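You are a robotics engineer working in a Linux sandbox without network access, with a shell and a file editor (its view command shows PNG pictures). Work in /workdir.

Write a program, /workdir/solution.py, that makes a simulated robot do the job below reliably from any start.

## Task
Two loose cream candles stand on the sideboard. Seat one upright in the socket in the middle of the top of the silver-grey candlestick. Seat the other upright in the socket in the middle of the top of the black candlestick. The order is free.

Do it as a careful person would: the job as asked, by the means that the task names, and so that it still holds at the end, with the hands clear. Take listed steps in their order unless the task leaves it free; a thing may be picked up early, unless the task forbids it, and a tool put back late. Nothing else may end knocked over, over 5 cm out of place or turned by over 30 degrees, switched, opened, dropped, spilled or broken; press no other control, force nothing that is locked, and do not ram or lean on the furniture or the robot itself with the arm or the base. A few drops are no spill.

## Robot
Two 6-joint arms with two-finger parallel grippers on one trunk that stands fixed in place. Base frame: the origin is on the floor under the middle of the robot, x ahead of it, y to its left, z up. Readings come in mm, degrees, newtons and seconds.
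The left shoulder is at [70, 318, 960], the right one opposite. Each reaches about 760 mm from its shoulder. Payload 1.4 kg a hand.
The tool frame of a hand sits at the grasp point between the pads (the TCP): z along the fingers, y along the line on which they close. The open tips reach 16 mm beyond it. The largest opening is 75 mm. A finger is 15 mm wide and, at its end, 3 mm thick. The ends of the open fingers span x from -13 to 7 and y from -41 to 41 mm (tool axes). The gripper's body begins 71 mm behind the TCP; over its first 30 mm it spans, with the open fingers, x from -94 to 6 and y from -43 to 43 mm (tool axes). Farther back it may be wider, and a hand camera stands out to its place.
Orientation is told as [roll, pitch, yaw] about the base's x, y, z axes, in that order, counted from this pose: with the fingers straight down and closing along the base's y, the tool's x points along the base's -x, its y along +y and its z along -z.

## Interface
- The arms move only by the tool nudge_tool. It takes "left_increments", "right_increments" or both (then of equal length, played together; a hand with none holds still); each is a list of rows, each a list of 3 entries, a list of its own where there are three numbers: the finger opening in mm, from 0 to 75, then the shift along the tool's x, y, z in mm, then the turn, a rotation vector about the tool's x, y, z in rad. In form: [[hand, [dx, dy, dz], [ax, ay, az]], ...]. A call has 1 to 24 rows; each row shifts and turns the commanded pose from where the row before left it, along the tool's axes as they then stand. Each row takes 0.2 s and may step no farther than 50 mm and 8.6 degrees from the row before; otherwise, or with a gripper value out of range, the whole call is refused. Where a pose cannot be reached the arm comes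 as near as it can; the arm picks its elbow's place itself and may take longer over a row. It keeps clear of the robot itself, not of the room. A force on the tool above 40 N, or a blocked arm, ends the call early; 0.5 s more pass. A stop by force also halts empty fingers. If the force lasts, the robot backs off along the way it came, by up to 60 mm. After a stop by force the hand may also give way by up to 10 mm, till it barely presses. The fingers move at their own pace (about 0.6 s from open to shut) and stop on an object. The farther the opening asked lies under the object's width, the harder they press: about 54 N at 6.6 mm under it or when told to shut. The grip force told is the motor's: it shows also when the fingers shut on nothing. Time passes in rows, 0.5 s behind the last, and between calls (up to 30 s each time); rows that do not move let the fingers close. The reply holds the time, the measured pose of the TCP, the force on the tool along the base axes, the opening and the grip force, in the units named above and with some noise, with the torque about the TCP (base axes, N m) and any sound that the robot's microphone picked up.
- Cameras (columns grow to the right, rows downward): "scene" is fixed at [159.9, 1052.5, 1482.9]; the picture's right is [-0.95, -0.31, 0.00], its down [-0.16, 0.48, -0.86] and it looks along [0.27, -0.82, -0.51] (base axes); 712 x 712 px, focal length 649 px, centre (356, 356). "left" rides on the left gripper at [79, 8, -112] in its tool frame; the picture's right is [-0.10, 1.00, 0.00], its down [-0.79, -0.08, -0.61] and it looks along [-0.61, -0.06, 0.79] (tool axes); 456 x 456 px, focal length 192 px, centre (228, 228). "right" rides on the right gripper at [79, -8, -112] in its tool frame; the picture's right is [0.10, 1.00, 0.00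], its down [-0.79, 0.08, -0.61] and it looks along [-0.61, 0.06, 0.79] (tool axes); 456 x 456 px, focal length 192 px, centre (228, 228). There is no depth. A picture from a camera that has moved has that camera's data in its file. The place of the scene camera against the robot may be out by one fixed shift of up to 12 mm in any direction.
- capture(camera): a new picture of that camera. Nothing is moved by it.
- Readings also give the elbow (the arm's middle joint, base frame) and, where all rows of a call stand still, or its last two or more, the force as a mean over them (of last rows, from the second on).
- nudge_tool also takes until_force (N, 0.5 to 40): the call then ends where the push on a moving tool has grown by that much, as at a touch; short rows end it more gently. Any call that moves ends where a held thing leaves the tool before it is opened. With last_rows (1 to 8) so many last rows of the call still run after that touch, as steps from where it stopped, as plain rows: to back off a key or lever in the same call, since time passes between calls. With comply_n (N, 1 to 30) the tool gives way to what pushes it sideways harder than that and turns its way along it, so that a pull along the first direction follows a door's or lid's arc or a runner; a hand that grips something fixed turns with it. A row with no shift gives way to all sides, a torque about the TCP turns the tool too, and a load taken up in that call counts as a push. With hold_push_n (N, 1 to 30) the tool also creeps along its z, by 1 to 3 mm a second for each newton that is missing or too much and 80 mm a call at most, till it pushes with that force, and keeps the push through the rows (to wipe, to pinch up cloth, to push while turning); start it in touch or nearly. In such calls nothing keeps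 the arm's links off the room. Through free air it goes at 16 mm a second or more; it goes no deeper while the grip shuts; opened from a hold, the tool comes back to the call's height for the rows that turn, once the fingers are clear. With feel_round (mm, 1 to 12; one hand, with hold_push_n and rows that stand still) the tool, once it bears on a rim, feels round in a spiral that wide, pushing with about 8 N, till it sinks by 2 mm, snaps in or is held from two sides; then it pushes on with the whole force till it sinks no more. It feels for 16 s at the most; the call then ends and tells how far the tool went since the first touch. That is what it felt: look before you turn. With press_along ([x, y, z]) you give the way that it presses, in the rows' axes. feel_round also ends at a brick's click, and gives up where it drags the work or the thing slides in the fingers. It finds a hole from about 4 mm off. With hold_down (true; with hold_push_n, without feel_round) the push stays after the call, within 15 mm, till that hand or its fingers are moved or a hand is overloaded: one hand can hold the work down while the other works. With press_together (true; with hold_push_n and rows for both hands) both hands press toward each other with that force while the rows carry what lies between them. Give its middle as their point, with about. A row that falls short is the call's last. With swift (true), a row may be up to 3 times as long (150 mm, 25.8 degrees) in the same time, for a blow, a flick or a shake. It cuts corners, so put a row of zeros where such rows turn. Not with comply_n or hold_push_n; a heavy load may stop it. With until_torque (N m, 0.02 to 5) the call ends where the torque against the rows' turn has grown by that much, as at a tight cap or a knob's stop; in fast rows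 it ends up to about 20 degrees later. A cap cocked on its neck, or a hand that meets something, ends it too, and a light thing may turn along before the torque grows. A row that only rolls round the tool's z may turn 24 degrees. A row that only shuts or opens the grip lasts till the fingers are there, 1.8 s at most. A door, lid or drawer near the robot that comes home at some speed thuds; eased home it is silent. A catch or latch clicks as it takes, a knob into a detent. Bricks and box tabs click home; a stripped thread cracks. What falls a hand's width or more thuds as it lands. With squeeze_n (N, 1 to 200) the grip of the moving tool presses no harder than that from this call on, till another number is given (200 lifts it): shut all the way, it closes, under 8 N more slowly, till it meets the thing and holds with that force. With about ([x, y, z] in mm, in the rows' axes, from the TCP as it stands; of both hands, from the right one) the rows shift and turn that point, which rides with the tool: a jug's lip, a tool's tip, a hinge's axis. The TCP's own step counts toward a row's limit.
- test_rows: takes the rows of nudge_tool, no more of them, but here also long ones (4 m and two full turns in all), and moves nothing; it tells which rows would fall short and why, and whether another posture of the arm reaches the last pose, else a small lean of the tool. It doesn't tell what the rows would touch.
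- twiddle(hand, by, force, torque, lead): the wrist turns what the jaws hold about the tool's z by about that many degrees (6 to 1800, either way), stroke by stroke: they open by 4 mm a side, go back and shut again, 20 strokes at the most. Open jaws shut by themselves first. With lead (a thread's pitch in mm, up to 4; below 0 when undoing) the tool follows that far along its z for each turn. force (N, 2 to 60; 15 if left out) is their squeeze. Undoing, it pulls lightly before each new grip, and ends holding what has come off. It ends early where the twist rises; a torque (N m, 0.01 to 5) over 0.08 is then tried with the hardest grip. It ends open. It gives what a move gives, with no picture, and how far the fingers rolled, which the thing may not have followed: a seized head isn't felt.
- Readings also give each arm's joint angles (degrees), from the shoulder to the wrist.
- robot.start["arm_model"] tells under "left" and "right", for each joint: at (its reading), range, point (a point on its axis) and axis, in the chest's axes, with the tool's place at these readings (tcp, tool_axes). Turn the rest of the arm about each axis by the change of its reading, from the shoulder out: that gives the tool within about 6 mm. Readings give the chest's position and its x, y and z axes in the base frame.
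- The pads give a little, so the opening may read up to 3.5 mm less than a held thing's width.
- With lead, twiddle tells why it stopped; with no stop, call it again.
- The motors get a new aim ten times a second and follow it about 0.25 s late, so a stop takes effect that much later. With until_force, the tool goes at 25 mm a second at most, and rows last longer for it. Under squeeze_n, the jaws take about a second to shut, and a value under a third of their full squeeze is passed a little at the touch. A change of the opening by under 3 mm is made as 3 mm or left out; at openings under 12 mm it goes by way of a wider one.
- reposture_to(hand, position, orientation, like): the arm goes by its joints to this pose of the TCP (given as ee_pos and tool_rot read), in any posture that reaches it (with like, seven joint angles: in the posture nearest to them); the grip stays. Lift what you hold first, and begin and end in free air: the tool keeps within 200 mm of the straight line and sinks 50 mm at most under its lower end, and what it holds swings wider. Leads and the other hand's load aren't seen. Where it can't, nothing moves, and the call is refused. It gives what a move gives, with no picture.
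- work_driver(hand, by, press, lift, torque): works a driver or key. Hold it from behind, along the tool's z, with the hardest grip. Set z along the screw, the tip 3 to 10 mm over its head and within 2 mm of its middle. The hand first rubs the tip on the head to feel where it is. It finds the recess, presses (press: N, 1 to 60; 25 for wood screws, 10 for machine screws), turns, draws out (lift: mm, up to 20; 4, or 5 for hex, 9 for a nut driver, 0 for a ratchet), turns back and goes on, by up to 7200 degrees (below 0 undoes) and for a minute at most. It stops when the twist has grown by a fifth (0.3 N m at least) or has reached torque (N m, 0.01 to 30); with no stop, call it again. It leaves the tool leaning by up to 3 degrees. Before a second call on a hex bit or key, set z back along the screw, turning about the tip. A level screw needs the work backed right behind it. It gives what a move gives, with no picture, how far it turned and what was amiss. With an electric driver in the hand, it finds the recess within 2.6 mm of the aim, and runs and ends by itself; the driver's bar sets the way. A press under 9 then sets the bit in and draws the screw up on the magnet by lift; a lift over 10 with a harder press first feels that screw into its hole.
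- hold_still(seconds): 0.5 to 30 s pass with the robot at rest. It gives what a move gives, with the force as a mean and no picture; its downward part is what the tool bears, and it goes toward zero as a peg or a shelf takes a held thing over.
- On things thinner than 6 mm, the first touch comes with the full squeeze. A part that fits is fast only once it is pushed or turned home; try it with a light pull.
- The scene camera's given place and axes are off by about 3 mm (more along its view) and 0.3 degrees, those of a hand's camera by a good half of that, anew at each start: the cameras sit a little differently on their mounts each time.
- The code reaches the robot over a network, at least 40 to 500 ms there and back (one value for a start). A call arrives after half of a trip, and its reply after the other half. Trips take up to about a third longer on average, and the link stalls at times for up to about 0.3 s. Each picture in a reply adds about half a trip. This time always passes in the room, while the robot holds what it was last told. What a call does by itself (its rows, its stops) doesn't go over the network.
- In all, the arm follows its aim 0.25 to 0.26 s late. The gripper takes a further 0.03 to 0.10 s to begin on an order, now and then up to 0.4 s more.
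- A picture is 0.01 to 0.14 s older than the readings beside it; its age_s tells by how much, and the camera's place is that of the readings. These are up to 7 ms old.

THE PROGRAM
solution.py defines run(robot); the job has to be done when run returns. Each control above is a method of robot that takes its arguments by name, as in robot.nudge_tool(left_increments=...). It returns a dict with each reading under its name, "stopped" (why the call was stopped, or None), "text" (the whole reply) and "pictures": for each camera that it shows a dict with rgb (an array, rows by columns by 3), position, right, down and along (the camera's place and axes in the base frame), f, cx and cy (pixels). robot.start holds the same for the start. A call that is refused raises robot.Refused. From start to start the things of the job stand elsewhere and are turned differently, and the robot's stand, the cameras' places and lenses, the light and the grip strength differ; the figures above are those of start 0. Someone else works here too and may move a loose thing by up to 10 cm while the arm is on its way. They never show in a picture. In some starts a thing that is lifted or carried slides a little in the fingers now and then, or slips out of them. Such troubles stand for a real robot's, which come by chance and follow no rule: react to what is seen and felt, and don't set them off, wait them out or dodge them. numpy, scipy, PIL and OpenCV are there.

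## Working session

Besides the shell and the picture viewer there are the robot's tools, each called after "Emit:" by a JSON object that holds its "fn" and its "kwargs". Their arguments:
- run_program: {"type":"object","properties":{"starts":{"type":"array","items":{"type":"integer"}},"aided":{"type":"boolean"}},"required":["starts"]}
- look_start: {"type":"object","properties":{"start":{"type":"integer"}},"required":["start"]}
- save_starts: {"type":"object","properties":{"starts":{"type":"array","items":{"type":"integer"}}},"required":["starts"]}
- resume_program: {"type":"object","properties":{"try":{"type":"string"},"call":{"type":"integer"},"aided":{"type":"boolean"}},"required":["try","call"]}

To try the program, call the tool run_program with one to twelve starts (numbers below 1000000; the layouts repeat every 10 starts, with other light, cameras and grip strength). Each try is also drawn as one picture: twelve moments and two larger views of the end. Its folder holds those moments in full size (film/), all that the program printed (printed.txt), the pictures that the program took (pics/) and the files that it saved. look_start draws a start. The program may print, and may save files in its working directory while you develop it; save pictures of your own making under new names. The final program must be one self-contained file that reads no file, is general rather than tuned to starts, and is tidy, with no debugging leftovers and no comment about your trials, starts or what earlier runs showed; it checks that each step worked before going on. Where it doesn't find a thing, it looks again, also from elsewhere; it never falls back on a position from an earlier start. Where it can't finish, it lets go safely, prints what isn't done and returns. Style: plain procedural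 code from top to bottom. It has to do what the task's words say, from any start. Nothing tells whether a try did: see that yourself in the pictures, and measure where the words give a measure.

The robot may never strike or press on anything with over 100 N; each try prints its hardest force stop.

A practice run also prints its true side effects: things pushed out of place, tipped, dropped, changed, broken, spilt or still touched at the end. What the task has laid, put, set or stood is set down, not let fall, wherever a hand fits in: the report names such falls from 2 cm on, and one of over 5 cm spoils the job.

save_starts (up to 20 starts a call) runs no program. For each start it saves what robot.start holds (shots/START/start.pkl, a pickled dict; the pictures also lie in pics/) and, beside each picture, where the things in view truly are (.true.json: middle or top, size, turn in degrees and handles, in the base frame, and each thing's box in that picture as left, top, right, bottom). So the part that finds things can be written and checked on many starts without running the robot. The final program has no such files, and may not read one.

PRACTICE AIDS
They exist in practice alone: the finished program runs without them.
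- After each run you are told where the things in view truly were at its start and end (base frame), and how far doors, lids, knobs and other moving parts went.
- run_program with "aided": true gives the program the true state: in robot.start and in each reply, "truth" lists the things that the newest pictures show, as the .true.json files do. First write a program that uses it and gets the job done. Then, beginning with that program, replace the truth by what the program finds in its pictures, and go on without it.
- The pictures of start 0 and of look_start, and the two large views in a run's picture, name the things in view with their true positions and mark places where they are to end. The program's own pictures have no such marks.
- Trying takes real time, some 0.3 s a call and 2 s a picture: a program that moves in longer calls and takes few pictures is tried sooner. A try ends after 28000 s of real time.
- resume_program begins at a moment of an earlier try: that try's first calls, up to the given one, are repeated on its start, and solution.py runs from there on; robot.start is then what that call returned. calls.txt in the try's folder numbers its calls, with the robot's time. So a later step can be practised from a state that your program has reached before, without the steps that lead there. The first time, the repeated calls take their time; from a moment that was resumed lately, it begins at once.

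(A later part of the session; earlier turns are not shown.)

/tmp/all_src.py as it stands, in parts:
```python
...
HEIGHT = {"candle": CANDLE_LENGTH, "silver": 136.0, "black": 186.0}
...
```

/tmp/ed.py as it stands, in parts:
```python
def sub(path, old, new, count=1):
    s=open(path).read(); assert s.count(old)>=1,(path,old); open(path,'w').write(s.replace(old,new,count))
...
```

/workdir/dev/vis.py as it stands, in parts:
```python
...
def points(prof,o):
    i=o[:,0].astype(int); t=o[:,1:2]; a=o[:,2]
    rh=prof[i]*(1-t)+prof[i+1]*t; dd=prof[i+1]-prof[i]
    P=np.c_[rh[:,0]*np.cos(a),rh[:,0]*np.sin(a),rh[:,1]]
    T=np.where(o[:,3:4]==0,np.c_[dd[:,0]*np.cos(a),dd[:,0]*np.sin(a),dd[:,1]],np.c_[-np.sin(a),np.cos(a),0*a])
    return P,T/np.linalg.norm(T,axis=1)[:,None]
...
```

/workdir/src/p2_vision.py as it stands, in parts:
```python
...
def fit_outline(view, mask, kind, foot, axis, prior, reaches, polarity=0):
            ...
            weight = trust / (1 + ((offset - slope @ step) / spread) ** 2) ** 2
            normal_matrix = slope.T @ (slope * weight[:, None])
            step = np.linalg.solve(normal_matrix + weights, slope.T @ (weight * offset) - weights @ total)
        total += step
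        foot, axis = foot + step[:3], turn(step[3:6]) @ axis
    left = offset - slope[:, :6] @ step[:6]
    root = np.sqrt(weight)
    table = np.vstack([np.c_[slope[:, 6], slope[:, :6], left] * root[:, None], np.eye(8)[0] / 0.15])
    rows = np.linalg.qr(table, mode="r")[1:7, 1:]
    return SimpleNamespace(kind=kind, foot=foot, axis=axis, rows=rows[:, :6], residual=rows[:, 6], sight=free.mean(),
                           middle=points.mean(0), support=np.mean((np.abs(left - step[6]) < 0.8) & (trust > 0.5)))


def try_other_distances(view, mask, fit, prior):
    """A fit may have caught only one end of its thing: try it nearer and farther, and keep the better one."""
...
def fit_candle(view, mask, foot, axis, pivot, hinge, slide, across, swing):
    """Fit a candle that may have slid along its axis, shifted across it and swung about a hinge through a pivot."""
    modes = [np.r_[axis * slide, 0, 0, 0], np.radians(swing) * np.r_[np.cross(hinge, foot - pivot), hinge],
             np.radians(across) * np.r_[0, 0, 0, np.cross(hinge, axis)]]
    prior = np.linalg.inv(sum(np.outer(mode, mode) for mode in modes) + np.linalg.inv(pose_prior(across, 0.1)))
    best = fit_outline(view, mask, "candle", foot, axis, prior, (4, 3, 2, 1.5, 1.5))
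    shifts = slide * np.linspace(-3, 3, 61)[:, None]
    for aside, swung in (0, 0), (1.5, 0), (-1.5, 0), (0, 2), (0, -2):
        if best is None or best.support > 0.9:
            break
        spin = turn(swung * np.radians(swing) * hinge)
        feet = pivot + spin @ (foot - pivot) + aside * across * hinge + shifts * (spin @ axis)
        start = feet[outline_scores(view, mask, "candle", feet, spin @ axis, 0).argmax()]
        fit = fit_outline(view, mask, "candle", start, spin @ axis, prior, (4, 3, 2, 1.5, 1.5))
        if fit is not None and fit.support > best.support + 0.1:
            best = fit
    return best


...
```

```bash
cd /workdir && cat src/p4* src/p5*
```

```text
# ---------------------------------------------------------------- room for the hand

APPROACH_OPENING = 48.0
HOOK_LEAN = 15.0


def hand_balls(hand, opening):
    """Balls (x, y, z, radius in the tool's frame) that fill the fingers, the wrist and the camera."""
    finger = np.array([(0, 2, 10, 7), (-6, 5, -8, 11), (-4, 10, -30, 11), (-28, 10, -30, 12), (-4, 15, -55, 13),
                       (-40, 15, -55, 13), (-76, 15, -58, 13)]) + [0, opening / 2, 0, 0]
    body = [(x, y, -82, 20) for x in (-10, -45, -80) for y in (-28, 0, 28)]
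    wrist = [(-44, 0, z, 36) for z in range(-115, -250, -32)] + [(-110, 0, -170, 42)]
    camera = [(x, 6 * SIDE[hand], -124, 9) for x in (0, 20, 40, 60)] + [(86, 9 * SIDE[hand], -121.5, 14)]
    return np.vstack([finger, finger * [1, -1, 1, 1], body, wrist, camera])


def obstacles(world, hand, without=()):
    """Upright columns (x, y, radius, top) for all that the hand must keep clear of."""
    idle = world.arm["right" if hand == "left" else "left"].point[0]
    columns = [(idle[0] + 170, idle[1], 90, 2000), *world.plants]
    for thing in world.things:
        x, y, z = foot_of(world, thing)
        if any(thing is other for other in without):
            continue
        if thing.kind == "candle":
            columns.append((x, y, CANDLE_RADIUS, z + CANDLE_LENGTH + 6))
        else:
            columns += [(x, y, 35, z + 12), (x, y, 17, z + HEIGHT[thing.kind])]
            if thing.filled > 0:
                columns.append((x, y, CANDLE_RADIUS, z + HEIGHT[thing.kind] - SOCKET_DEPTH + CANDLE_LENGTH + 6))
    return np.array(columns)


def judge_poses(world, hand, positions, rotations, balls, columns):
    """For each pose: the room beside the arm, the room over the top, and the reach to spare."""
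    arm = world.arm[hand]
    joints, miss = inverse(arm, positions, rotations)
    points = forward(arm, joints)[2]
    share = np.linspace(0, 0.85, 6)[:, None]
    centres = np.concatenate([positions[:, None] + balls[:, :3] @ rotations.transpose(0, 2, 1),
                              points[:, 2:3] * (1 - share) + points[:, 3:4] * share], 1)
    radii = np.r_[balls[:, 3], [38] * 6]
    room = np.full(len(positions), 100.0)
    for x, y, radius, top in columns:
        beside = np.hypot(centres[..., 0] - x, centres[..., 1] - y) - radius
        above = centres[..., 2] - top
        gap = np.hypot(np.maximum(beside, 0), np.maximum(above, 0)) + np.minimum(np.maximum(beside, above), 0)
        room = np.minimum(room, (gap - radii).min(1))
    over = (centres[..., 2] - radii)[:, :len(hand_balls(hand, 0))].min(1) - world.state[TOP]
    spare = arm.span - np.linalg.norm(points[:, 3] - points[:, 1], axis=1)
    bounds = np.degrees(np.minimum(joints - arm.limits[:, 0], arm.limits[:, 1] - joints)).min(1)
    return room, over, np.where(miss < 0.5, np.minimum(spare, 3 * bounds - 12), -miss - 10)


def pose_costs(room, over, spare):
    """Penalty for tight places and for a stretched arm; huge where a pose can't be used."""
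    cost = (np.maximum(0, 32 - room) / 6) ** 2 + (np.maximum(0, 20 - over) / 5) ** 2 + (np.maximum(0, 35 - spare) / 10) ** 2
    return cost + 1e4 * ((room < 3) | (over < 5) | (spare < 15))


def costs_at(world, hand, poses, balls, without=()):
    positions, rotations = (np.array(part) for part in zip(*poses))
    return pose_costs(*judge_poses(world, hand, positions, rotations, balls, obstacles(world, hand, without)))


def bearing(world, hand, point):
    offset = point - world.arm[hand].point[0]
    return np.degrees(np.arctan2(offset[1], offset[0]))


def pulled_in(world, hand, pose, back, height):
    position = pose[0] - heading(bearing(world, hand, pose[0])) * back
    return np.r_[position[:2], height], pose[1]


def arc(world, hand, start, end, step=25.0):
    """Poses from one to another, swinging about the arm's base; the first is left out."""
    base = world.arm[hand].point[0] * [1, 1, 0]
    swing = [np.radians(bearing(world, hand, pose[0])) for pose in (start, end)]
    (p0, r0), (p1, r1) = [(turn(-a * UP) @ (p - base), turn(-a * UP) @ r) for a, (p, r) in zip(swing, (start, end))]
    twist = turn_vector(r1 @ r0.T)
    count = 1 + int(max(np.linalg.norm(end[0] - start[0]) / step,
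                        np.degrees(np.linalg.norm(twist) + abs(swing[1] - swing[0])) / 5))
    share = np.arange(1, count + 1)[:, None] / count
    around = turn((swing[0] + share * (swing[1] - swing[0])) * UP)
    return base + (around @ (p0 + share * (p1 - p0))[..., None])[..., 0], around @ turn(share * twist) @ r0


def find_path(world, hand, start, end, balls, columns):
    """The roomiest of the paths that rise, swing over and sink; None if none is free."""
    paths = [[start, end]]
    lowest = max(start[0][2], end[0][2])
    for rise, out, into in itertools.product((0, 25, 55, 90, 140, 200), (0, 50, 140), (0, 50, 140)):
        if lowest + rise < world.state[TOP] + 350:
            corners = [pulled_in(world, hand, start, out, lowest + rise), pulled_in(world, hand, end, into, lowest + rise)]
            paths.append([start, *corners, end])
            if into == 50 and rise:
                paths.append([start, pulled_in(world, hand, start, out, start[0][2] + 30 * (out == 0)), *corners, end])
    legs = [[arc(world, hand, a, b, 16.0) for a, b in zip(path, path[1:])] for path in paths]
    poses = [[np.concatenate(part) for part in zip(*leg)] for leg in legs]
    positions, rotations = (np.concatenate(part) for part in zip(*poses))
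    room, over, spare = judge_poses(world, hand, positions, rotations, balls, columns)
    room_at_start = judge_poses(world, hand, start[0][None], start[1][None], balls, columns)[0][0]
    near_start = np.linalg.norm(positions - start[0], axis=1) < 20
    room = np.where(near_start & (room > room_at_start - 1), np.maximum(room, 4), room)
    costs = pose_costs(room, over, np.where(spare > 0, spare + 10, spare)) + 0.15
    totals = [part.sum() for part in np.split(costs, np.cumsum([len(p) for p, _ in poses])[:-1])]
    return paths[int(np.argmin(totals))] if min(totals) < 1e4 else None


def grip_for(pitch):
    """Foot and axis, in the tool's frame, of a standing candle taken with this pitch."""
    camera_drop = 86 * np.sin(np.radians(pitch)) - 121.5 * np.cos(np.radians(pitch)) + 14
    axis = UP @ hand_axes(pitch, 0)
    return -axis * np.clip(camera_drop + 14, 42, 63), axis


def holding_pose(grip, foot, yaw, lean=0.0):
    """The tool's pose that puts a gripped candle's foot at a point, its top leaning back towards the arm."""
    axis = UP * np.cos(np.radians(lean)) - heading(yaw) * np.sin(np.radians(lean))
    across = unit(np.array([0, 1.0, 0]) - grip[1] * grip[1][1])
    wanted = heading(yaw + 90)
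    rot = np.c_[np.cross(wanted, axis), wanted, axis] @ np.array([np.cross(across, grip[1]), across, grip[1]])
    return foot - rot @ grip[0], rot


def rim_of(world, stick):
    return foot_of(world, stick) + UP * HEIGHT[stick.kind]


def taking_poses(grip, foot, yaw):
    """From where a standing candle is looked at, and where it is gripped."""
    position, rot = holding_pose(grip, foot, yaw)
    return [(position + UP * 45 - heading(yaw) * 35, rot), (position, rot)]


def seating_poses(grip, rim, yaw):
    """The candle near the socket, over it and in it, then the open hand drawn back."""
    seated = holding_pose(grip, rim - UP * SOCKET_DEPTH, yaw)
    return [holding_pose(grip, rim + UP * 26 - heading(yaw) * 8, yaw, HOOK_LEAN),
            holding_pose(grip, rim + UP * 10 + heading(yaw) * 9, yaw, HOOK_LEAN),
            seated, (seated[0] + UP * 20 - heading(yaw) * 45, seated[1])]


def best_yaw(world, hand, grip, point, poses_at, without):
    """Cost and heading of the best way to reach a point with this grip."""
    swerves = np.arange(-60, 61, 10)
    yaws = bearing(world, hand, point) + swerves
    poses = [pose for yaw in yaws for pose in poses_at(grip, point, yaw)]
    costs = costs_at(world, hand, poses, hand_balls(hand, APPROACH_OPENING), without)
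    costs = costs.reshape(len(yaws), -1).max(1) + (swerves / 22) ** 2
    return costs.min(), yaws[costs.argmin()]


def plan_next(world, candles, sticks):
    """The best next job, as hand, candle, candlestick, grip and headings, that leaves a good last one."""
    jobs = []
    for hand, pitch in itertools.product(HANDS, (50, 55, 60, 64, 68, 71)):
        grip = grip_for(pitch)
        takes = [[best_yaw(world, hand, grip, foot_of(world, candle), taking_poses, without) for without in ([candle], candles)]
                 for candle in candles]
        for stick in sticks:
            seat_cost, seat_yaw = best_yaw(world, hand, grip, rim_of(world, stick), seating_poses, [stick, *candles])
            for candle, ((cost, yaw), (later_cost, _)) in zip(candles, takes):
                extra = seat_cost + ((pitch - 50) / 12) ** 2 + np.linalg.norm(foot_of(world, candle) - foot_of(world, stick)) / 200
                jobs.append(SimpleNamespace(hand=hand, candle=candle, stick=stick, grip=grip, take_yaw=yaw, seat_yaw=seat_yaw,
                                            cost=cost + extra, later_cost=later_cost + extra))
    usable = [job for job in jobs if job.cost < 1e4]
    return min(usable, default=None, key=lambda job: job.cost + min(
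        [other.later_cost for other in jobs if other.candle is not job.candle and other.stick is not job.stick], default=0))


# ---------------------------------------------------------------- moving and looking

# Poses of the left hand (x, y, z, pitch, yaw) that overlook the sideboard; the right hand's are mirrored.
LOOKOUTS = [(290, 290, 1140, 48, -15), (300, 170, 1140, 48, -30), (320, 200, 1125, 52, 0), (300, 260, 1135, 50, -45)]
SPARE_LOOKOUTS = [(300, 330, 1140, 42, 20), (310, 60, 1150, 42, -25), (390, 230, 1200, 32, -15), (310, 110, 1150, 42, 10)]


class Setback(Exception):
    """A step did not work; the program takes stock and tries anew."""


def true_pose(world, hand):
    """Where the tool truly is, by its reading and the joint offsets."""
    joints = read_joints(world, hand)
    tcp, rot, _, _ = forward(world.arm[hand], np.array([joints, joints + joint_offsets(world, hand)]))
    position, axes = read_pose(world, hand)
    return position + tcp[1] - tcp[0], rot[1] @ rot[0].T @ axes


def holds(world, hand):
    return world.held is not None and world.held.hand == hand


def command(world, hand, positions, rotations, rest=1, **options):
    """Send the tool through poses in the readings' frame, a row for each, and let it rest."""
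    rows = []
    here, axes = world.aim[hand]
    for position, rot in zip(positions, rotations):
        twist = turn_vector(axes.T @ rot)
        count = 1 + int(max(np.linalg.norm(position - here) / 45, np.degrees(np.linalg.norm(twist)) / 8))
        for _ in range(count):
            rows.append([float(world.opening[hand]), ((position - here) / count @ axes).tolist(), (twist / count).tolist()])
            axes = axes @ turn(twist / count)
        here = position
    rows += [[float(world.opening[hand]), [0.0] * 3, [0.0] * 3]] * rest
    for first in range(0, len(rows), 24):
        world.reply = world.robot.nudge_tool(**{hand + "_increments": rows[first:first + 24]}, **options)
        if world.reply["stopped"]:
            break
    world.aim[hand] = read_pose(world, hand) if world.reply["stopped"] else (here, axes)
    if holds(world, hand) and world.reply[hand + "_width"] < 14:
        world.held = None
        raise Setback("the candle slipped out of the %s hand" % hand)
    if world.reply["stopped"] or np.linalg.norm(read_pose(world, hand)[0] - here) > 30:
        raise Setback("the %s hand did not get where it was sent (%s)" % (hand, world.reply["stopped"] or "no stop"))


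def learn_lag(arm, lag, joints, way, miss):
    """Correct a second filter, of each joint's sag and friction, by what a move through these joints missed."""
    tcp, _, points, axes = forward(arm, joints[-1])
    by_tool = np.linalg.pinv(np.c_[np.cross(axes, tcp - points), 250 * axes].T, 1e-3)
    scatter = by_tool @ by_tool.T
    travelled = np.abs(joints[-1] - joints[0])
    lag.cov[:6, :6] += 0.04 * scatter + np.diag(np.radians(0.017 ** 2) * travelled)
    idle = np.abs(joints[-1] - joints[-2]) < np.radians([0, 0.12, 0.12, 0.12, 0, 0])
    noise = (0.6 if len(joints) == 2 else 1.5) * scatter + np.diag(np.radians(0.07) ** 2 + idle)
    slope = np.c_[np.eye(6), np.diag(way)]
    gain = lag.cov @ slope.T @ np.linalg.inv(slope @ lag.cov @ slope.T + noise)
    lag.state += gain @ np.clip(miss, -0.03, 0.03)
    lag.cov -= gain @ slope @ lag.cov


def joints_within_reach(arm, positions, rotations):
    """Joint angles for many poses; one that would stretch the arm out is drawn in towards its base."""
    for _ in range(20):
        joints, miss = inverse(arm, positions, rotations)
        far = joints[:, 2] < np.radians(26)
        if not far.any():
            break
        positions = positions - 3 * far[:, None] * unit((positions - arm.point[0]) * [1, 1, 0])
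    if far.any() or miss.max() > 25:
        raise Setback("a pose is out of the arm's reach")
    return joints


def drive(world, hand, positions, rotations, in_free_air=True):
    """Move through true poses, leading each joint by what its sag and its friction take."""
    arm, lag = world.arm[hand], world.lag[hand]
    position, rot = true_pose(world, hand)
    joints = np.vstack([inverse(arm, position[None], rot[None])[0], joints_within_reach(arm, positions, rotations)])
    ways = np.clip(np.diff(joints, axis=0) / np.radians([0.35, 0.05, 0.1, 0.1, 0.2, 0.2]), -1, 1)
    ways[:, 1] *= np.linalg.norm((positions - arm.point[0])[:, :2], axis=1) / 500
    leads = np.vstack([np.zeros(6), lag.state[:6] + ways * lag.state[6:]])
    tcp, axes = forward(arm, joints + leads - joint_offsets(world, hand))[:2]
    reading = read_pose(world, hand)
    command(world, hand, reading[0] + tcp[1:] - tcp[0], axes[1:] @ axes[0].T @ reading[1])
    if in_free_air:
        position, rot = true_pose(world, hand)
        learn_lag(arm, lag, joints, ways[-1], joints[-1] - inverse(arm, position[None], rot[None])[0][0])


def move(world, hand, waypoints, step=25.0):
    """Move through true poses, on arcs about the arm's base."""
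    corners = [true_pose(world, hand), *waypoints]
    legs = [arc(world, hand, a, b, step) for a, b in zip(corners, corners[1:])]
    drive(world, hand, *(np.concatenate(part) for part in zip(*legs)))


def shift(world, hand, up, back=0.0, step=10.0):
    """Move up, and back from where the fingers point."""
    position, rot = true_pose(world, hand)
    ahead = np.cross(rot[:, 1], UP)
    move(world, hand, [(position + UP * up - unit(ahead) * back, rot)], step)


def grip_of(world):
    """Foot and axis of the held candle in the tool's frame."""
    held = world.held
    return held.mount[0] + held.mount[1] @ held.foot, held.mount[1] @ held.axis


def loaded_balls(world, hand):
    """The hand's balls as it is now, with those of a candle in it."""
    balls = hand_balls(hand, max(world.opening[hand], 20))
    if not holds(world, hand):
        return balls
    foot, axis = grip_of(world)
    return np.vstack([balls, [(*(foot + axis * h), 11) for h in (8, 24, 40)]])


def path_to(world, hand, end):
    return find_path(world, hand, true_pose(world, hand), end, loaded_balls(world, hand), obstacles(world, hand))


def travel(world, hand, end):
    """Go to a true pose by a path that is clear of the things, for the hand and for what it holds."""
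    path = path_to(world, hand, end)
    if path is None:
        raise Setback("there is no clear path for the %s hand" % hand)
    move(world, hand, path[1:])


def set_opening(world, hand, opening, rest=3, **options):
    world.opening[hand] = opening
    command(world, hand, [], [], rest, **options)


def take_view(world, hand):
    """A new picture of a hand's camera, with a candle in that hand masked out."""
    picture = world.robot.capture(camera=hand)["pictures"][hand]
    view = make_view(picture, hand, read_joints(world, hand), read_pose(world, hand), world.reply[hand + "_width"])
    view.hand_mask = view.mask.copy()
    if holds(world, hand):
        paint_thing(view.mask, view, "candle", world.held.foot, world.held.axis, 3)
    world.view = view  #DEV
    return view


def look(world, hand, needed=None):
    """Look from where the hand is; the needed thing has to be seen, and nothing may have left its place."""
    view = take_view(world, hand)
    study(world, view)
    LOGP('see', [(t.kind, t.in_place, int(t.filled), round(t.too_high, 1)) for t in world.things])
    for thing in world.things:
        if (thing is needed and not thing.in_place) or (thing.in_place is False and not thing.doubted):
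            thing.doubted = True
            raise Setback("the %s is not where it was" % NAME[thing.kind])
    return view


def lookout(hand, numbers=LOOKOUTS[0]):
    x, y, z, pitch, yaw = numbers
    return np.array([x, y * SIDE[hand], z], float), hand_axes(pitch, yaw * SIDE[hand])


def leave_start(world, hand):
    """Back away from the sideboard before rising, since leaves may hang beside the fingers."""
    position, rot = true_pose(world, hand)
    yaw = bearing(world, hand, position)
    back = np.linalg.norm((position - world.arm[hand].point[0])[:2]) - 175
    world.opening[hand] = APPROACH_OPENING
    tilt = turn(-np.radians(np.clip((position[2] - 930) / 4, 0, 30)) * heading(yaw + 90))
    clear = pulled_in(world, hand, (position, tilt @ rot), max(back, 0), position[2] + 10)
    raised = pulled_in(world, hand, (position, hand_axes(30, yaw)), max(back - 25, 0), 1080)
    move(world, hand, [clear, raised, lookout(hand)])
    world.started.add(hand)


def retreat(world, hand):
    """Bring a hand from wherever it is to its first lookout."""
    if hand not in world.started:
        return leave_start(world, hand)
    if not holds(world, hand) and world.opening[hand] != APPROACH_OPENING:
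        set_opening(world, hand, APPROACH_OPENING)
    if np.linalg.norm(true_pose(world, hand)[0] - lookout(hand)[0]) > 40:
        shift(world, hand, 25, 0 if holds(world, hand) else 35)
        travel(world, hand, lookout(hand))


def survey(world):
    """Look over the sideboard with both hands' cameras, and from further places if something is lacking."""
    views = []
    for lookouts, hand in itertools.product((LOOKOUTS, SPARE_LOOKOUTS), HANDS):
        if lookouts is SPARE_LOOKOUTS and not lacking(world):
            break
        for numbers in lookouts:
            path = path_to(world, hand, lookout(hand, numbers))
            if path is None:
                continue
            move(world, hand, path[1:])
            views.append(take_view(world, hand))
            take_stock(world, views[-1])
        if len({view.hand for view in views}) == 2:
            world.plants = find_plants(world, views)
        travel(world, hand, lookout(hand))
    LOGP('things', [(t.kind, t.seen, int(t.missed), int(t.filled), foot_of(world, t)[:2].round()) for t in world.things], len(world.plants))
```

```bash
cd /workdir && cat dev/debug.py dev/t_full.py /tmp/t21.py /tmp/ed.py dev/events.py; cat runs/019_start116/trace.txt | tail -80
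```

```text
# ---- dev only
import pickle, traceback
np.set_printoptions(suppress=True, linewidth=200, precision=1)
_LOG = []
_OUT = open('trace.txt', 'w', buffering=1)
def LOGP(*a):
    a = [round(x, 2) if isinstance(x, float) else x for x in a]
    print(len(_LOG), *a, file=_OUT)
    if isinstance(a[0], str) and a[0] in (): print(len(_LOG), *a)
class _Spy:
    def __init__(s, robot): s._r = robot; s.start = robot.start; s.Refused = robot.Refused; _LOG.append(('start', {}, robot.start))
    def __getattr__(s, name):
        def call(**k):
            r = getattr(s._r, name)(**k); _LOG.append((name, k, r)); return r
        return call
_run = run
def run(robot):
    try: _run(_Spy(robot))
    except Exception: print(traceback.format_exc()[-500:])
    finally: pickle.dump(_LOG, open('log.pkl', 'wb'))
"""Offline: replay whole logs with the old flow but the present perception."""
import sys,glob; sys.path.insert(0,'/workdir/dev')
from replay import *
from multiprocessing import Pool
def one(run):
    g=load(); g['LOGP']=lambda *a:None
    log=pickle.load(open('/workdir/runs/%s/log.pkl'%run,'rb'))
    tr=open('/workdir/runs/%s/trace.txt'%run).read().split('\n')
    what={}
    for l in tr:
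        p=l.split()
        if len(p)>1 and p[1] in('see','look','RESULT','lifted','JOB'): what.setdefault(int(p[0]),[]).append(p[1:])
    m=Mock(log); w=g['new_world'](m); out=[]; sur=[]; res=[]; goal=None; nsv=0
    oa=g['absorb']; last={}
    def absorb(world,view,thing,fit,*a):
        r=oa(world,view,thing,fit,*a); last['fit']=fit
        if not a or a[-1]==0: last['sur']=fit.surprise
        return r
    g['absorb']=absorb
    g['LOGP']=lambda *a: last.__setitem__(a[0],a[1:])
    for i,(name,k,r) in enumerate(log):
        W=what.get(i+1,[]); tags=[x[0] for x in W]
        if name=='nudge_tool':
            w.reply=r; h='left' if 'left_increments' in k else 'right'
            if w.held and w.held.hand==h and r[h+'_width']>30:
                w.held=None; [t for t in w.things if t.kind==goal][0].filled=1
        if 'JOB' in tags: goal=W[tags.index('JOB')][2]
        if name!='capture': continue
        h=k['camera']; m.i=i; last.pop('held',None)
        if 'look' in tags:
            st=[t for t in w.things if t.kind==goal][0]
            seen=g['look_at_socket'](w,g['SimpleNamespace'](hand=h,stick=st,seat_yaw=0))
            f,a,_=g['expected_pose'](w,w.view,st); H=g['HEIGHT'][goal]; fit=last['fit']
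            sur.append(last['sur']); res.append(fit.foot+H*fit.axis-f-H*a)
            if not seen: out.append((i+1,'unseen'))
        else:
            v=g['take_view'](w,h)
            if 'lifted' in tags:
                first=W[0][1]=='0'
                if first:
                    p=g['true_pose'](w,h)[0]; c=min([t for t in w.things if t.kind=='candle'],key=lambda t:np.linalg.norm(g['foot_of'](w,t)-p))
                    f,a,_=g['expected_pose'](w,v,c); w.things.remove(c)
                    w.held=g['SimpleNamespace'](hand=h,mount=g['camera_mount'](w,v),foot=f,axis=a,gripped=(f,a),slid=0.)
                fit=g['fit_held'](w,v,v.hand_mask,*((0.1,2.,.5) if first else (2.,.15,1.)))
                w.held.gripped=w.held.foot,w.held.axis=fit.foot,fit.axis
                if fit.support<.8: out.append((i+1,'lift',round(fit.support,2)))
            elif 'RESULT' in tags:
                st=[t for t in w.things if t.kind==goal][0]; mask=v.hand_mask.copy(); g['paint_thing'](mask,v,goal,*g['expected_pose'](w,v,st)[:2]); g['follow_held'](w,v,mask)
            elif 'see' in tags:
                g['study'](w,v)
                if any(t.in_place is False for t in w.things): out.append((i+1,'miss'))
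                if w.held and w.held.hand==h: g['follow_held'](w,v,v.hand_mask)
            else: g['take_stock'](w,v)
        if 'held' in last:
            kind,a=last['held']
            if kind=='swung' or abs(a[0])>1 or a[2]<72: out.append((i+1,kind,a[[0,2,3,4,5]].round(1).tolist()))
    return run,out,sur,res
if __name__=='__main__':
    runs=[f.split('/')[-1] for p in sys.argv[1:] for f in sorted(glob.glob('/workdir/runs/%s*'%p)) if '105' not in f]
    with Pool(2) as p: R=p.map(one,runs,1)
    for r,o,_,_ in R:
        if o: print(r,str(o).replace('np.float64','')[:600])
    s=np.concatenate([r[2] for r in R]); e=np.concatenate([r[3] for r in R]); np.set_printoptions(precision=2)
    print(len(s),'surprise',np.percentile(s,[50,90,99,100]),'rim residual rms',np.sqrt((e**2).mean(0)))
import sys; sys.path.insert(0,'/workdir/dev')
from replay import *
ims=[]
run=sys.argv[1]; calls=[int(x) for x in sys.argv[2].split(',')]; sc=int(sys.argv[3]) if len(sys.argv)>3 else 3
g=load(run)
of=g['follow_held']
def follow_held(w,v,mask,*a):
    f0,a0=w.held.foot,w.held.axis
    of(w,v,mask,*a)
    if g['_mock'].i in calls:
        p,s,n=g['placed_outline'](v,'candle',w.held.foot,w.held.axis,3.0,True)
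        p,s0,n=g['placed_outline'](v,'candle',f0,a0,3.0,True)
        c=g['pixels'](v,-w.held.mount[0]@w.held.mount[1])
        ims.append(vis.draw(v.rgb,[s,s0],np.r_[c-[36,115],c+[36,70]],sc,flip=True))
g['follow_held']=follow_held
replay(run,max(calls)+1,g,True)
vis.sheet(ims)
def sub(path, old, new, count=1):
    s=open(path).read(); assert s.count(old)>=1,(path,old); open(path,'w').write(s.replace(old,new,count))
def cut(path, a, b, new):
    s=open(path).read(); i=s.index(a); j=s.index(b,i) if b else len(s); open(path,'w').write(s[:i]+new+s[j:])
import re,glob,sys,numpy as np
n=0
for f in sorted(glob.glob('/workdir/runs/*/trace.txt')):
    run=f.split('/')[-2]
    if int(run[:3])<int(sys.argv[1]): continue
    n+=1; ev=[]; tries=0
    for l in open(f):
        m=re.match(r'(\d+) held (\w+) \[([^\]\(]*)\]',l)
        if m:
            a=np.array(m.group(3).split(),float)
            if len(a)==6 and (abs(a[0])>1.2 or m.group(2)=='swung' or a[2]<70): ev.append((m.group(1),m.group(2),a[[0,2,4,5]].tolist()))
        if 'SETBACK' in l: ev.append(l.strip()[:70])
        tries+='RESULT' in l
    if ev or tries>2: print(run,tries,ev[:5])
print(n)
21 JOB left silver [420.3 182.4 881. ] [32.2 -0.  27. ] -18.07 -4.7 0.62
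23 see [('black', True, -1, 0.0), ('candle', True, 0, 0.0), ('candle', True, 0, 0.0), ('silver', True, -1, 0.0)]
25 see [('black', True, -1, 0.0), ('candle', True, 0, 0.0), ('candle', True, 0, 0.0), ('silver', True, -1, 0.0)]
27 see [('black', True, -1, 0.0), ('candle', True, 0, 0.0), ('candle', True, 0, 0.0), ('silver', True, -1, 0.0)]
27 grasp err [-0.7 -0.6  2.1]
29 lifted 0 [30.9 -0.9 27.7] [-0.8  0.  -0.6] [-0.6 -0.   0.9] [ 0.2 -0.  -0.1] 0.82
31 lifted 20 [30.4 -1.6 28.5] [-0.8  0.  -0.6] [ 0.  -0.1 -0.1] [-0.   0.   0.1] 0.85
33 see [('black', True, -1, 0.0), ('candle', True, 0, 0.0), ('silver', True, -1, 0.0)]
33 held slid [-0.1  0.1 82.1 -0.   0.5 84.7]
35 held slid [-0.2  0.1 92.8 -0.1  0.2 92.8]
35 look True [-9.1 -1.4 25.1] [14.9 -0.1]
36     [ 8. 23. 15.] [-0.3 -0.2 -2.4 -0.4]
37     [ 8. 16. 15.] [ 0.3 -0.2  0.8 -0.1]
38 held slid [ 0.   0.  92.8  0.   0.2 93.8]
38 look True [ 8.2 -0.3 16.3] [14.9  0.1]
39     [ 7. 10. 15.] [ 0.  -0.6 -0.8 -0.1]
40 held slid [ 0.   0.  95.1  0.   0.4 95.1]
40 look True [ 6.9 -0.3  9.5] [14.8  0. ]
41     [ 6  6 15] [-0.3 -0.  -0.4 -0.2]
42     [ 5  3 15] [ 0.  -0.2  0.3 -0.1]
43     [ 4  1 15] [-0.1  0.4 -0.1 -0.2]
44     [ 1.5  0.  15. ] [ 0.3 -0.8 -0.8  0.3]
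45     [-1.5 -1.  15. ] [ 1.3 -0.   0.3  0.3]
46     [-4 -2 15] [1.6 0.4 1.4 0.5]
47     [-4.  -4.  13.5] [2.7 0.2 4.7 1.3]
48     [-3.5 -5.5 11.5] [3.7 0.1 5.2 1.5]
49     [-3 -7  9] [3.9 0.1 4.5 1.5]
50     [-2 -9  6] [3.1 0.4 3.5 1.1]
51     [ -1.  -11.5   3. ] [2.1 0.4 2.2 0.9]
52     [  0 -14   0] [1.2 0.6 1.1 0.4]
53     [  0 -17   0] [1.8 0.5 1.6 0.4]
54 held slid [ 0.2  0.  78.8  0.3  5.6 90.9]
54 RESULT silver [  1.4   0.1 -15.6]
57 socket silver 1 1.0 0.67 199.57
57 see [('black', None, -1, 0.0), ('candle', True, 0, 0.0), ('silver', True, 2, np.float64(0.4))]
58 JOB left black [502.7  12.3 882.3] [36.4 -0.  21. ] -43.02 -39.26 2.73
60 see [('black', True, -1, 0.0), ('candle', True, 0, 0.0), ('silver', None, 2, np.float64(0.4))]
62 see [('black', True, -1, 0.0), ('candle', True, 0, 0.0), ('silver', None, 2, np.float64(0.4))]
64 see [('black', True, -1, 0.0), ('candle', True, 0, 0.0), ('silver', None, 2, np.float64(0.4))]
64 grasp err [  0.1   1.2 -26.3]
66 see [('black', True, -1, 0.0), ('candle', True, 0, 0.0), ('silver', None, 2, np.float64(0.4))]
66 grasp err [-2.1  2.8 -0.5]
68 see [('black', True, -1, 0.0), ('candle', True, 0, 0.0), ('silver', None, 2, np.float64(0.4))]
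68 grasp err [-2.   1.6  0.8]
70 see [('black', True, -1, 0.0), ('candle', True, 0, 0.0), ('silver', None, 2, np.float64(0.4))]
70 grasp err [-0.3  0.3 -0.3]
72 lifted 0 [37.9 -0.  19.8] [-0.9  0.  -0.5] [0.2 0.3 0.2] [-1.4  0.1  0.4] 0.97
74 lifted 20 [37.5  0.1 19.8] [-0.9 -0.  -0.5] [-0.  -0.  -0.3] [ 0.  -0.   0.3] 0.99
76 see [('black', True, -1, 0.0), ('silver', None, 2, np.float64(0.4))]
76 held slid [-0.3  0.1 99.  -0.3  2.2 99. ]
78 held slid [ 0.5  0.1 95.9  0.5  1.3 95.8]
78 look True [-10.8  -1.6  23.8] [14.6 -0.2]
79     [ 8. 23. 15.] [-1.3 -1.   1.3  0.1]
80     [ 8. 16. 15.] [-0.1 -0.4  1.5  0.3]
81 held slid [-0.3  0.1 90.9 -0.5  2.9 95. ]
81 look True [ 8.2 -1.6 18.6] [15.5 -0.1]
82     [ 7. 10. 15.] [-0.4 -0.8 -1.1 -0.1]
83 held slid [-0.1  0.1 98.  -0.2  1.7 99. ]
83 look True [ 6.5 -0.4  7.7] [15.  -0.1]
84     [ 6  6 15] [ 0.9 -0.3  1.3  0.1]
85     [ 5  3 15] [ 0.2 -0.1 -1.2 -0. ]
86     [ 4  1 15] [ 1.1 -0.2  0.1  0.2]
87     [ 1.5  0.  15. ] [1.  0.1 0.6 0.4]
88     [-1.5 -1.  15. ] [-0.2 -0.1 -0.8 -0.1]
89     [-4 -2 15] [ 2.  -0.2  0.7  0.2]
90     [-4.  -4.  13.5] [ 2.1 -0.2  3.6  0.8]
91     [-3.5 -5.5 11.5] [ 3.2 -0.9  4.4  1. ]
92     [-3 -7  9] [ 3.4 -0.1  3.4  1.1]
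93     [-2 -9  6] [ 2.8 -0.2  0.6  0.5]
94     [ -1.  -11.5   3. ] [ 1.9 -0.4 -0.   0.2]
95     [  0 -14   0] [ 1.5 -0.  -0.3  0.3]
96     [  0 -17   0] [1.5 0.  2.  0.4]
97 held slid [  0.3   0.1 100.    0.8   4.4  96.2]
97 RESULT black [  1.4   0.3 -14.9]
100 socket black 1 0.99 0.67 190.78
100 see [('black', True, 2, np.float64(0.6)), ('silver', None, 2, np.float64(0.4))]
102 socket black 2 1.0 0.62 551.42
102 socket silver 2 0.87 0.61 396.55
102 see [('black', True, 3, np.float64(0.6)), ('silver', True, 3, np.float64(0.4))]
103 see [('black', True, 3, np.float64(0.6)), ('silver', True, 3, np.float64(0.4))]
```

```bash
cd /workdir && export OMP_NUM_THREADS=1 && cat dev/replay.py dev/vis.py && python3 /tmp/t21.py 019_start116 31,40,54,97 4
```

```text
import sys, pickle, glob, numpy as np
sys.path.insert(0,'/workdir/dev')
import vis
np.set_printoptions(suppress=True, linewidth=200, precision=1)
class End(BaseException): pass
class Refused(Exception): pass
def load(run=None):
    g={}
    src=''.join(open(f).read() for f in sorted(glob.glob('/workdir/src/p*.py')))
    if run: src=open(glob.glob('/workdir/runs/%s*/solution.py'%run)[0]).read().split('# ---- dev only')[0]
    open('/tmp/all_src.py','w').write(src)
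    exec(compile(src,'/tmp/all_src.py','exec'),g)
    return g
class Mock:
    Refused=Refused
    def __init__(s,log,stop=None): s.log=log; s.i=1; s.start=log[0][2]; s.stop=stop or len(log)
    def __getattr__(s,name):
        def call(**k):
            if s.i>=s.stop: raise End()
            n,kk,r=s.log[s.i]
            if n!=name: print('diverged at',s.i,n,name); raise End()
            s.i+=1
            return r
        return call
def replay(run,stop=None,g=None,quiet=False):
    g=g or load(run)
    log=pickle.load(open(glob.glob('/workdir/runs/%s*/log.pkl'%run)[0],'rb'))
    m=Mock(log,stop)
    g['LOGP']=(lambda *a:None) if quiet else (lambda *a: print(m.i,*[round(x,2) if isinstance(x,float) else x for x in a]))
    nw=g['new_world']; box={}
    def new_world(start): box['w']=nw(start); return box['w']
    g['new_world']=new_world; g['_mock']=m
    try: g['run'](m)
    except End: pass
    except g['Setback'] as e: print('Setback',e)
    g['new_world']=nw
    return g,box['w'],log
def show(g,w,view,extra=(),sc=2,box=(0,0,456,456),things=None,mask=True):
    qs=[np.zeros((0,2))]
    for t in (w.things if things is None else things):
        f,a,_=g['expected_pose'](w,view,t)
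        p,s,n=g['placed_outline'](view,t.kind,f,a,3.0,True); qs[0]=np.vstack([qs[0],s[p[:,2]>20]])
    for kind,f,a in extra:
        p,s,n=g['placed_outline'](view,kind,f,a,3.0,True); qs.append(s[p[:,2]>20])
    rgb=view.rgb.copy()
    if mask: 
        import cv2
        e=cv2.dilate(view.mask,np.ones((2,2),np.uint8))-view.mask; rgb[e>0]=(0,255,255)
    qs=[q[(np.abs(q)<1000).all(1)] for q in qs]
    return vis.draw(np.clip(rgb,0,255),qs,box,sc,flip=True)
import numpy as np, cv2
from scipy.spatial.transform import Rotation as Rot
from scipy.ndimage import map_coordinates, gaussian_filter
from scipy.optimize import least_squares
UP=np.array([0,0,1.])
def stick(H,a=(34.7,0,24.8,12.6,7.05,20.1,12.55,0.5,6.25,36.4,17.8,16.05,13.4,10.4)):
    return np.array([(a[0],a[1]),(a[2],a[3]),(a[4],a[5]),(a[6],(H-16)*a[7]),(a[8],H-a[9]),(a[10],H-a[11]),(a[12],H-a[11]+.01),(a[12],H),(a[13],H+.001)],float)
CANDLE=np.array([(10,0),(10,75.)])
def cam_of(p):
    R=np.array([p['right'],p['down'],p['along']],float).T
    U,_,V=np.linalg.svd(R)
    return dict(p=np.array(p['position'],float),R=U@V,f=p['f'],c=np.array([p['cx'],p['cy']])-0.5)
def project(cam,P):
    Q=(P-cam['p'])@cam['R']
    return cam['f']*Q[...,:2]/np.maximum(Q[...,2:],1)+cam['c']
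def frame(foot,axis,eye):
    e=eye-foot; h=e@axis; u=e-h*axis; d=np.linalg.norm(u); u=u/d
    return np.array([u,np.cross(axis,u),axis]).T,d,h
def outline(prof,d,h,step=2.0,rings=None):
    """points in object frame (x to the eye); returns seg index i, fraction t, azimuth, kind"""
    out=[]
    lim=[]
    for i in range(len(prof)-1):
        (r0,h0),(r1,h1)=prof[i],prof[i+1]
        if h1-h0<0.1: lim.append(np.pi if h>h0 else 0); continue
        s=(r1-r0)/(h1-h0); c=(r0+s*(h-h0))/d
        a=np.arccos(np.clip(c,-1,1)); lim.append(a)
        if abs(c)<1:
            n=max(2,int(np.hypot(r1-r0,h1-h0)/step))
            for t in (np.arange(n)+.5)/n:
                out+= [(i,t,a,0),(i,t,-a,0)]
    lim=[np.pi if h<prof[0,1] else 0]+lim+[np.pi if h>prof[-1,1] else 0]
    for i in (rings if rings is not None else range(len(prof))):
        n=int(2*np.pi*prof[i,0]/step)
        for a in (np.arange(n)+.5)/n*2*np.pi-np.pi:
            f=int(abs(a)<lim[i])+int(abs(a)<lim[i+1])
            if f: out.append((min(i,len(prof)-2),float(i==len(prof)-1),a,f))
    o=np.array(out)
    P,T=points(prof,o)
    ray=np.array([d,0,h])-P; ray/=np.linalg.norm(ray,axis=1)[:,None]
    S=P[:,None]+ray[:,None]*np.arange(1.5,70,1.5)[None,:,None]
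    hid=(np.hypot(S[...,0],S[...,1])<np.interp(S[...,2],prof[:,1],prof[:,0],left=-1,right=-1)-.3).any(1)
    return o[~hid]
def points(prof,o):
    i=o[:,0].astype(int); t=o[:,1:2]; a=o[:,2]
    rh=prof[i]*(1-t)+prof[i+1]*t; dd=prof[i+1]-prof[i]
    P=np.c_[rh[:,0]*np.cos(a),rh[:,0]*np.sin(a),rh[:,1]]
    T=np.where(o[:,3:4]==0,np.c_[dd[:,0]*np.cos(a),dd[:,0]*np.sin(a),dd[:,1]],np.c_[-np.sin(a),np.cos(a),0*a])
    return P,T/np.linalg.norm(T,axis=1)[:,None]
def img_outline(cam,prof,foot,axis=UP,step=2.0,rings=None,o=None):
    F,d,h=frame(foot,axis,cam['p'])
    if o is None: o=outline(prof,d,h,step,rings)
    P,T=points(prof,o)
    q=project(cam,foot+P@F.T); t=project(cam,foot+(P+.1*T)@F.T)-q
    n=np.c_[t[:,1],-t[:,0]]; n/=np.linalg.norm(n,axis=1)[:,None]+1e-12
    return o,q,n
def gray(rgb): return rgb.astype(np.float32)@np.array([.3,.45,.25],np.float32)
def edges(g,q,n,w):
    s=np.arange(-w-1,w+1.01,.25)
    X=q[:,None]+n[:,None]*s[None,:,None]
    v=map_coordinates(g,[X[...,1],X[...,0]],order=3,mode='nearest',prefilter=False)
    D=np.abs(v[:,4:]-v[:,:-4]); s=s[2:-2]
    k=np.clip(np.argmax(D*np.exp(-.5*(s/w/1.2)**2),1),1,len(s)-2); i=np.arange(len(q))
    a,b,c=D[i,k-1],D[i,k],D[i,k+1]
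    off=s[k]+.25*np.clip(.5*(a-c)/np.minimum(a-2*b+c,-1e-6),-3,3)
    ok=(np.abs(off)<w)&(q>2).all(1)&(q<g.shape[0]-3).all(1)
    return off,b*ok
def draw(rgb,qs,box=None,sc=4,flip=False,gamma=.7):
    if box is None:
        a=np.vstack(qs); box=np.r_[a.min(0)-8,a.max(0)+8]
    x0,y0,x1,y1=np.clip(np.array(box).astype(int),0,rgb.shape[0])
    im=(255*(rgb[y0:y1,x0:x1]/255.)**gamma).astype(np.uint8)
    im=cv2.resize(im,None,fx=sc,fy=sc,interpolation=cv2.INTER_CUBIC)
        for u,v in q: cv2.circle(im,(int((u-x0+.5)*sc*16-8),int((v-y0+.5)*sc*16-8)),12,[(255,0,0),(0,255,0),(0,128,255),(255,255,0)][k%4],-1,cv2.LINE_AA,4)
    return im[::-1,::-1] if flip else im
def sheet(ims,name='/tmp/a.png',W=1500):
    from PIL import Image
    x=y=hh=0; pos=[]
    for i in ims:
        if x+i.shape[1]>W and x: x=0;y+=hh+4;hh=0
        pos.append((x,y)); x+=i.shape[1]+4; hh=max(hh,i.shape[0])
    S=Image.new('RGB',(min(W,max(p[0]+i.shape[1] for p,i in zip(pos,ims))),y+hh))
    for p,i in zip(pos,ims): S.paste(Image.fromarray(np.ascontiguousarray(i)),p)
    S.save(name)
```

View /tmp/a.png

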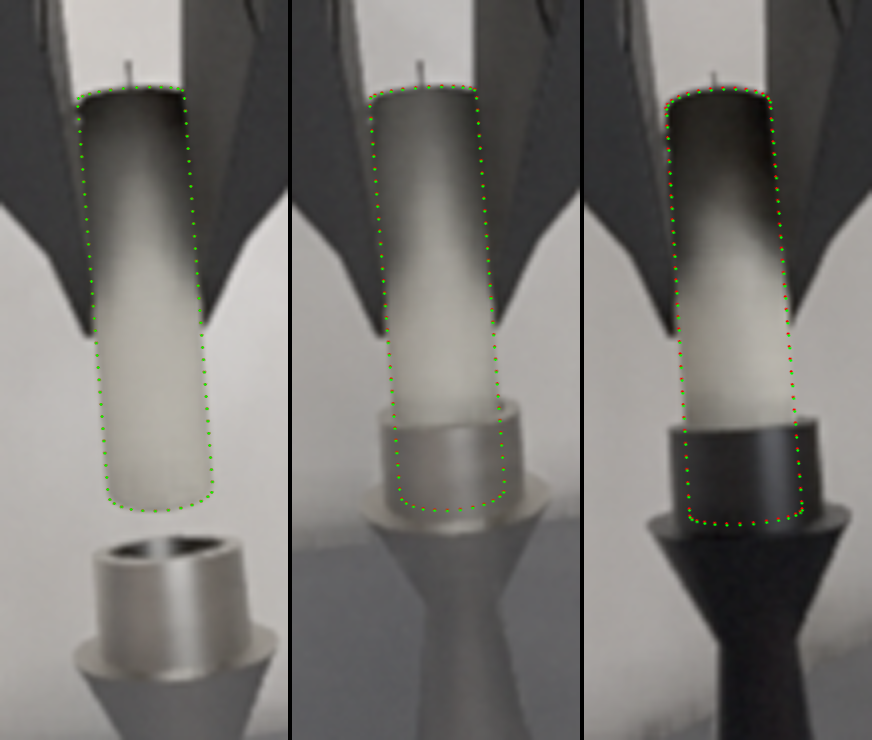

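```bash
cd /workdir && export OMP_NUM_THREADS=1 && cp -r src bak/src_020pre && python3 - <<'E'
exec(open('/tmp/ed.py').read())
p='src/p2_vision.py'
sub(p,'''    rows = np.linalg.qr(table, mode="r")[1:7, 1:]
    return SimpleNamespace(kind=kind, foot=foot, axis=axis, rows=rows[:, :6], residual=rows[:, 6], sight=free.mean(),
                           middle=points.mean(0), support=np.mean((np.abs(left - step[6]) < 0.8) & (trust > 0.5)))
''','''    rows = np.linalg.qr(table, mode="r")[1:7, 1:]
    on_edge = (np.abs(left - step[6]) < 0.8) & (trust > 0.5)
    at_top = (points - foot + step[:3]) @ axis > HEIGHT[kind] - 0.4
    return SimpleNamespace(kind=kind, foot=foot, axis=axis, rows=rows[:, :6], residual=rows[:, 6], sight=free.mean(),
                           middle=points.mean(0), support=on_edge.mean(), top_support=on_edge[at_top].sum() / max(at_top.sum(), 4))
''')
sub(p,'''        if best is None or best.support > 0.9:
            break
''','''        if best is None or (best.support > 0.9 and best.top_support > 0.7):
            break
''')
sub(p,'''        if fit is not None and fit.support > best.support + 0.1:
            best = fit
''','''        if fit is not None and fit.support + fit.top_support / 2 > best.support + best.top_support / 2 + 0.1:
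            best = fit
''')
E
cat > dev/t_slide.py <<'E'
"""Offline: pretend that the candle has slid, by starting the held fit from a shifted belief."""
import sys,glob; sys.path.insert(0,'/workdir/dev')
from replay import *
import t_full, copy
from multiprocessing import Pool
def one(run):
    res=[]
    old=t_full.load
    def load2():
        g=old(); of=g['follow_held']
        def fh(w,v,mask,*a):
            h=w.held; keep=dict(h.__dict__)
            of(w,v,mask,*a); good=dict(h.__dict__)
            lp=g['LOGP']; g['LOGP']=lambda *a:None
            f=g['fit_held'](w,v,mask,7.,.1,.2)
            row=[run,int(mask.sum()!=v.hand_mask.sum()),f.support,f.top_support]
            for d in (-16,-9,-4,4,9,16):
                h.__dict__.update(keep); h.slid=good['slid']+d; h.foot=h.gripped[0]+h.gripped[1]*h.slid
                of(w,v,mask,*a); row.append(h.slid-good['slid'])
            res.append(row); g['LOGP']=lp
            h.__dict__.update(good)
        g['follow_held']=fh
        return g
    t_full.load=load2
    t_full.one(run); t_full.load=old
    return res
if __name__=='__main__':
    runs=[f.split('/')[-1] for p in sys.argv[1:] for f in sorted(glob.glob('/workdir/runs/%s*'%p)) if '105' not in f]
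    with Pool(2) as p: R=sum(p.map(one,runs,1),[])
    A=np.array([r[1:] for r in R],float)
    print(len(A),'support',np.percentile(A[:,1],[0,5,50]).round(2)*100,'top',np.percentile(A[:,2],[0,2,5,20,50]).round(2)*100,'bad',(np.abs(A[:,3:])>1.5).sum(0))
    for r in R:
        if np.abs(r[4:]).max()>1.5: print(r[0],r[1],np.array(r[2:4])*100,np.array(r[4:]))
E
time python3 dev/t_full.py 018 019; time python3 dev/t_slide.py 018 019 | head -60
```

```text
148 surprise [ 1.43  4.47 11.27 12.52] rim residual rms [0.09 0.17 0.27]
243 support [77. 87. 98.] top [ 79.  80.  86.  96. 100.] bad [21  5 11 11 15 31]
018_start100 1 [100. 100.] [-0.  -0.  -0.   1.6  0.   0. ]
018_start100 1 [ 96.8 100. ] [-0.  -0.  -4.5 -0.  -0.  -0. ]
018_start100 1 [100. 100.] [-0.  -0.  -1.6  0.  -0.   0. ]
018_start100 1 [100. 100.] [-0. -0. -0.  0. -0. 16.]
018_start101 0 [91.5 92.3] [ 0.   0.  -4.5 -0.   0.   0. ]
018_start101 1 [97.3 92.3] [-0.  -0.  -4.6  0.  -0.  -0. ]
018_start101 1 [100. 100.] [ 0. -0.  0. -0. -0. 16.]
018_start102 1 [100. 100.] [-0. -0. -0. -0.  0. 16.]
018_start102 1 [100. 100.] [-0. -0.  0.  0. -0. 16.]
018_start103 1 [100. 100.] [-0. -0. -0. -0. -0. 16.]
018_start103 1 [100. 100.] [ 0. -0. -0.  0.  0. 16.]
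018_start104 1 [100. 100.] [-16.8   0.   -4.7   0.    0.    0. ]
018_start104 1 [100. 100.] [-0.  0. -0. -0.  0. 16.]
018_start104 1 [ 91.7 100. ] [-17.4  -0.    0.    0.    0.    0. ]
018_start106 0 [ 91.2 100. ] [-0.  -0.  -2.1 -0.  -0.  -0. ]
018_start106 1 [100. 100.] [ 0.  0. -0.  0.  0. 16.]
018_start106 1 [100. 100.] [-0.  0.  0.  0.  0. 16.]
018_start107 1 [88.5 81.2] [-16.6  -0.   -4.9  -0.    0.   -0. ]
018_start107 1 [ 82.1 100. ] [ 0.  -8.3 -0.   0.1  0.1 -0. ]
018_start108 1 [100. 100.] [  0. -11.  -0.   0.  -0.  -0.]
018_start108 1 [100. 100.] [-14.7  -0.   -0.   -0.    0.    0. ]
018_start108 1 [ 95.2 100. ] [-0.  0.  0.  0.  0. 16.]
018_start109 1 [100. 100.] [-0.  -0.  -0.   0.  14.9 14.9]
018_start109 1 [100. 100.] [-15.6  -0.   -0.    0.    9.   16. ]
019_start110 1 [100. 100.] [-0. -0. -0. -0.  0. 16.]
019_start110 1 [100. 100.] [-17.6  -0.   -0.   -0.    0.   16. ]
019_start111 1 [100. 100.] [-16.5   0.   -0.    0.    0.   16. ]
019_start111 1 [100. 100.] [-0. -0. -0.  0. -0. 16.]
019_start112 1 [100. 100.] [ 0.  -0.  -4.7 17.4 17.4 17.4]
019_start113 1 [100. 100.] [-17.   0.   0.   0.   0.  16.]
019_start113 1 [96.  92.9] [ 0.  13.1  0.  13.1 13.1 13.1]
019_start113 1 [100. 100.] [-17.5  -0.   -0.   -0.   -0.   -0. ]
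019_start113 1 [96.2 92.9] [-0.   0.  -0.  13.1 13.1 13.1]
019_start113 1 [97.9 93.3] [-16.6   0.    0.    0.    0.    0. ]
019_start113 1 [91.7 92.9] [-16.9  -0.   -0.   -0.   -0.   -0. ]
019_start113 1 [96.  92.9] [-0.  13.1 -0.  13.1 13.1 13.1]
019_start113 1 [96.9 92.9] [ 0.   0.   0.  13.1 13.1 14.6]
019_start113 1 [96.7 92.9] [-15.6  -0.   -0.   13.1  13.1  13.1]
019_start113 1 [97.  92.9] [-17.  -0.  -0.  13.  13.  13.]
019_start113 1 [100. 100.] [-0. -0. -0. 13. 13. 13.]
019_start114 1 [100. 100.] [-0. -0. -0.  0.  0. 16.]
019_start115 1 [100. 100.] [-16.  -0.  -0.   0.   9.  16.]
019_start117 1 [92.  85.7] [-15.6  -0.   -4.2  -0.   -0.   -0. ]
019_start117 1 [ 89.1 100. ] [-15.4   0.    0.    0.    0.    0. ]
019_start118 1 [100. 100.] [ 0.  -0.  -0.   2.8 -0.  -0. ]
019_start118 1 [100. 100.] [-17.4   0.   -4.6   2.3  -0.   -0. ]
019_start118 1 [100. 100.] [-16.1   0.   -5.1   0.    0.    0. ]
019_start118 1 [ 90.6 100. ] [-15.6   0.    0.    0.    0.    0. ]
019_start119 1 [100. 100.] [-0.   0.  -0.   0.  15.9 15.9]
019_start119 1 [ 96. 100.] [  0.  -10.2  -0.    0.    0.    0. ]
019_start120 1 [100. 100.] [-0.  0. -0.  0.  9. 16.]
019_start120 1 [100. 100.] [-16.  -0.   0.   0.   9.  16.]
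019_start125 1 [100. 100.] [-16.  -0.  -0.  -0.   9.  16.]
real	1m1.087s
user	1m51.841s
sys	0m4.073s

real	1m20.220s
user	2m29.670s
sys	0m4.028s
```

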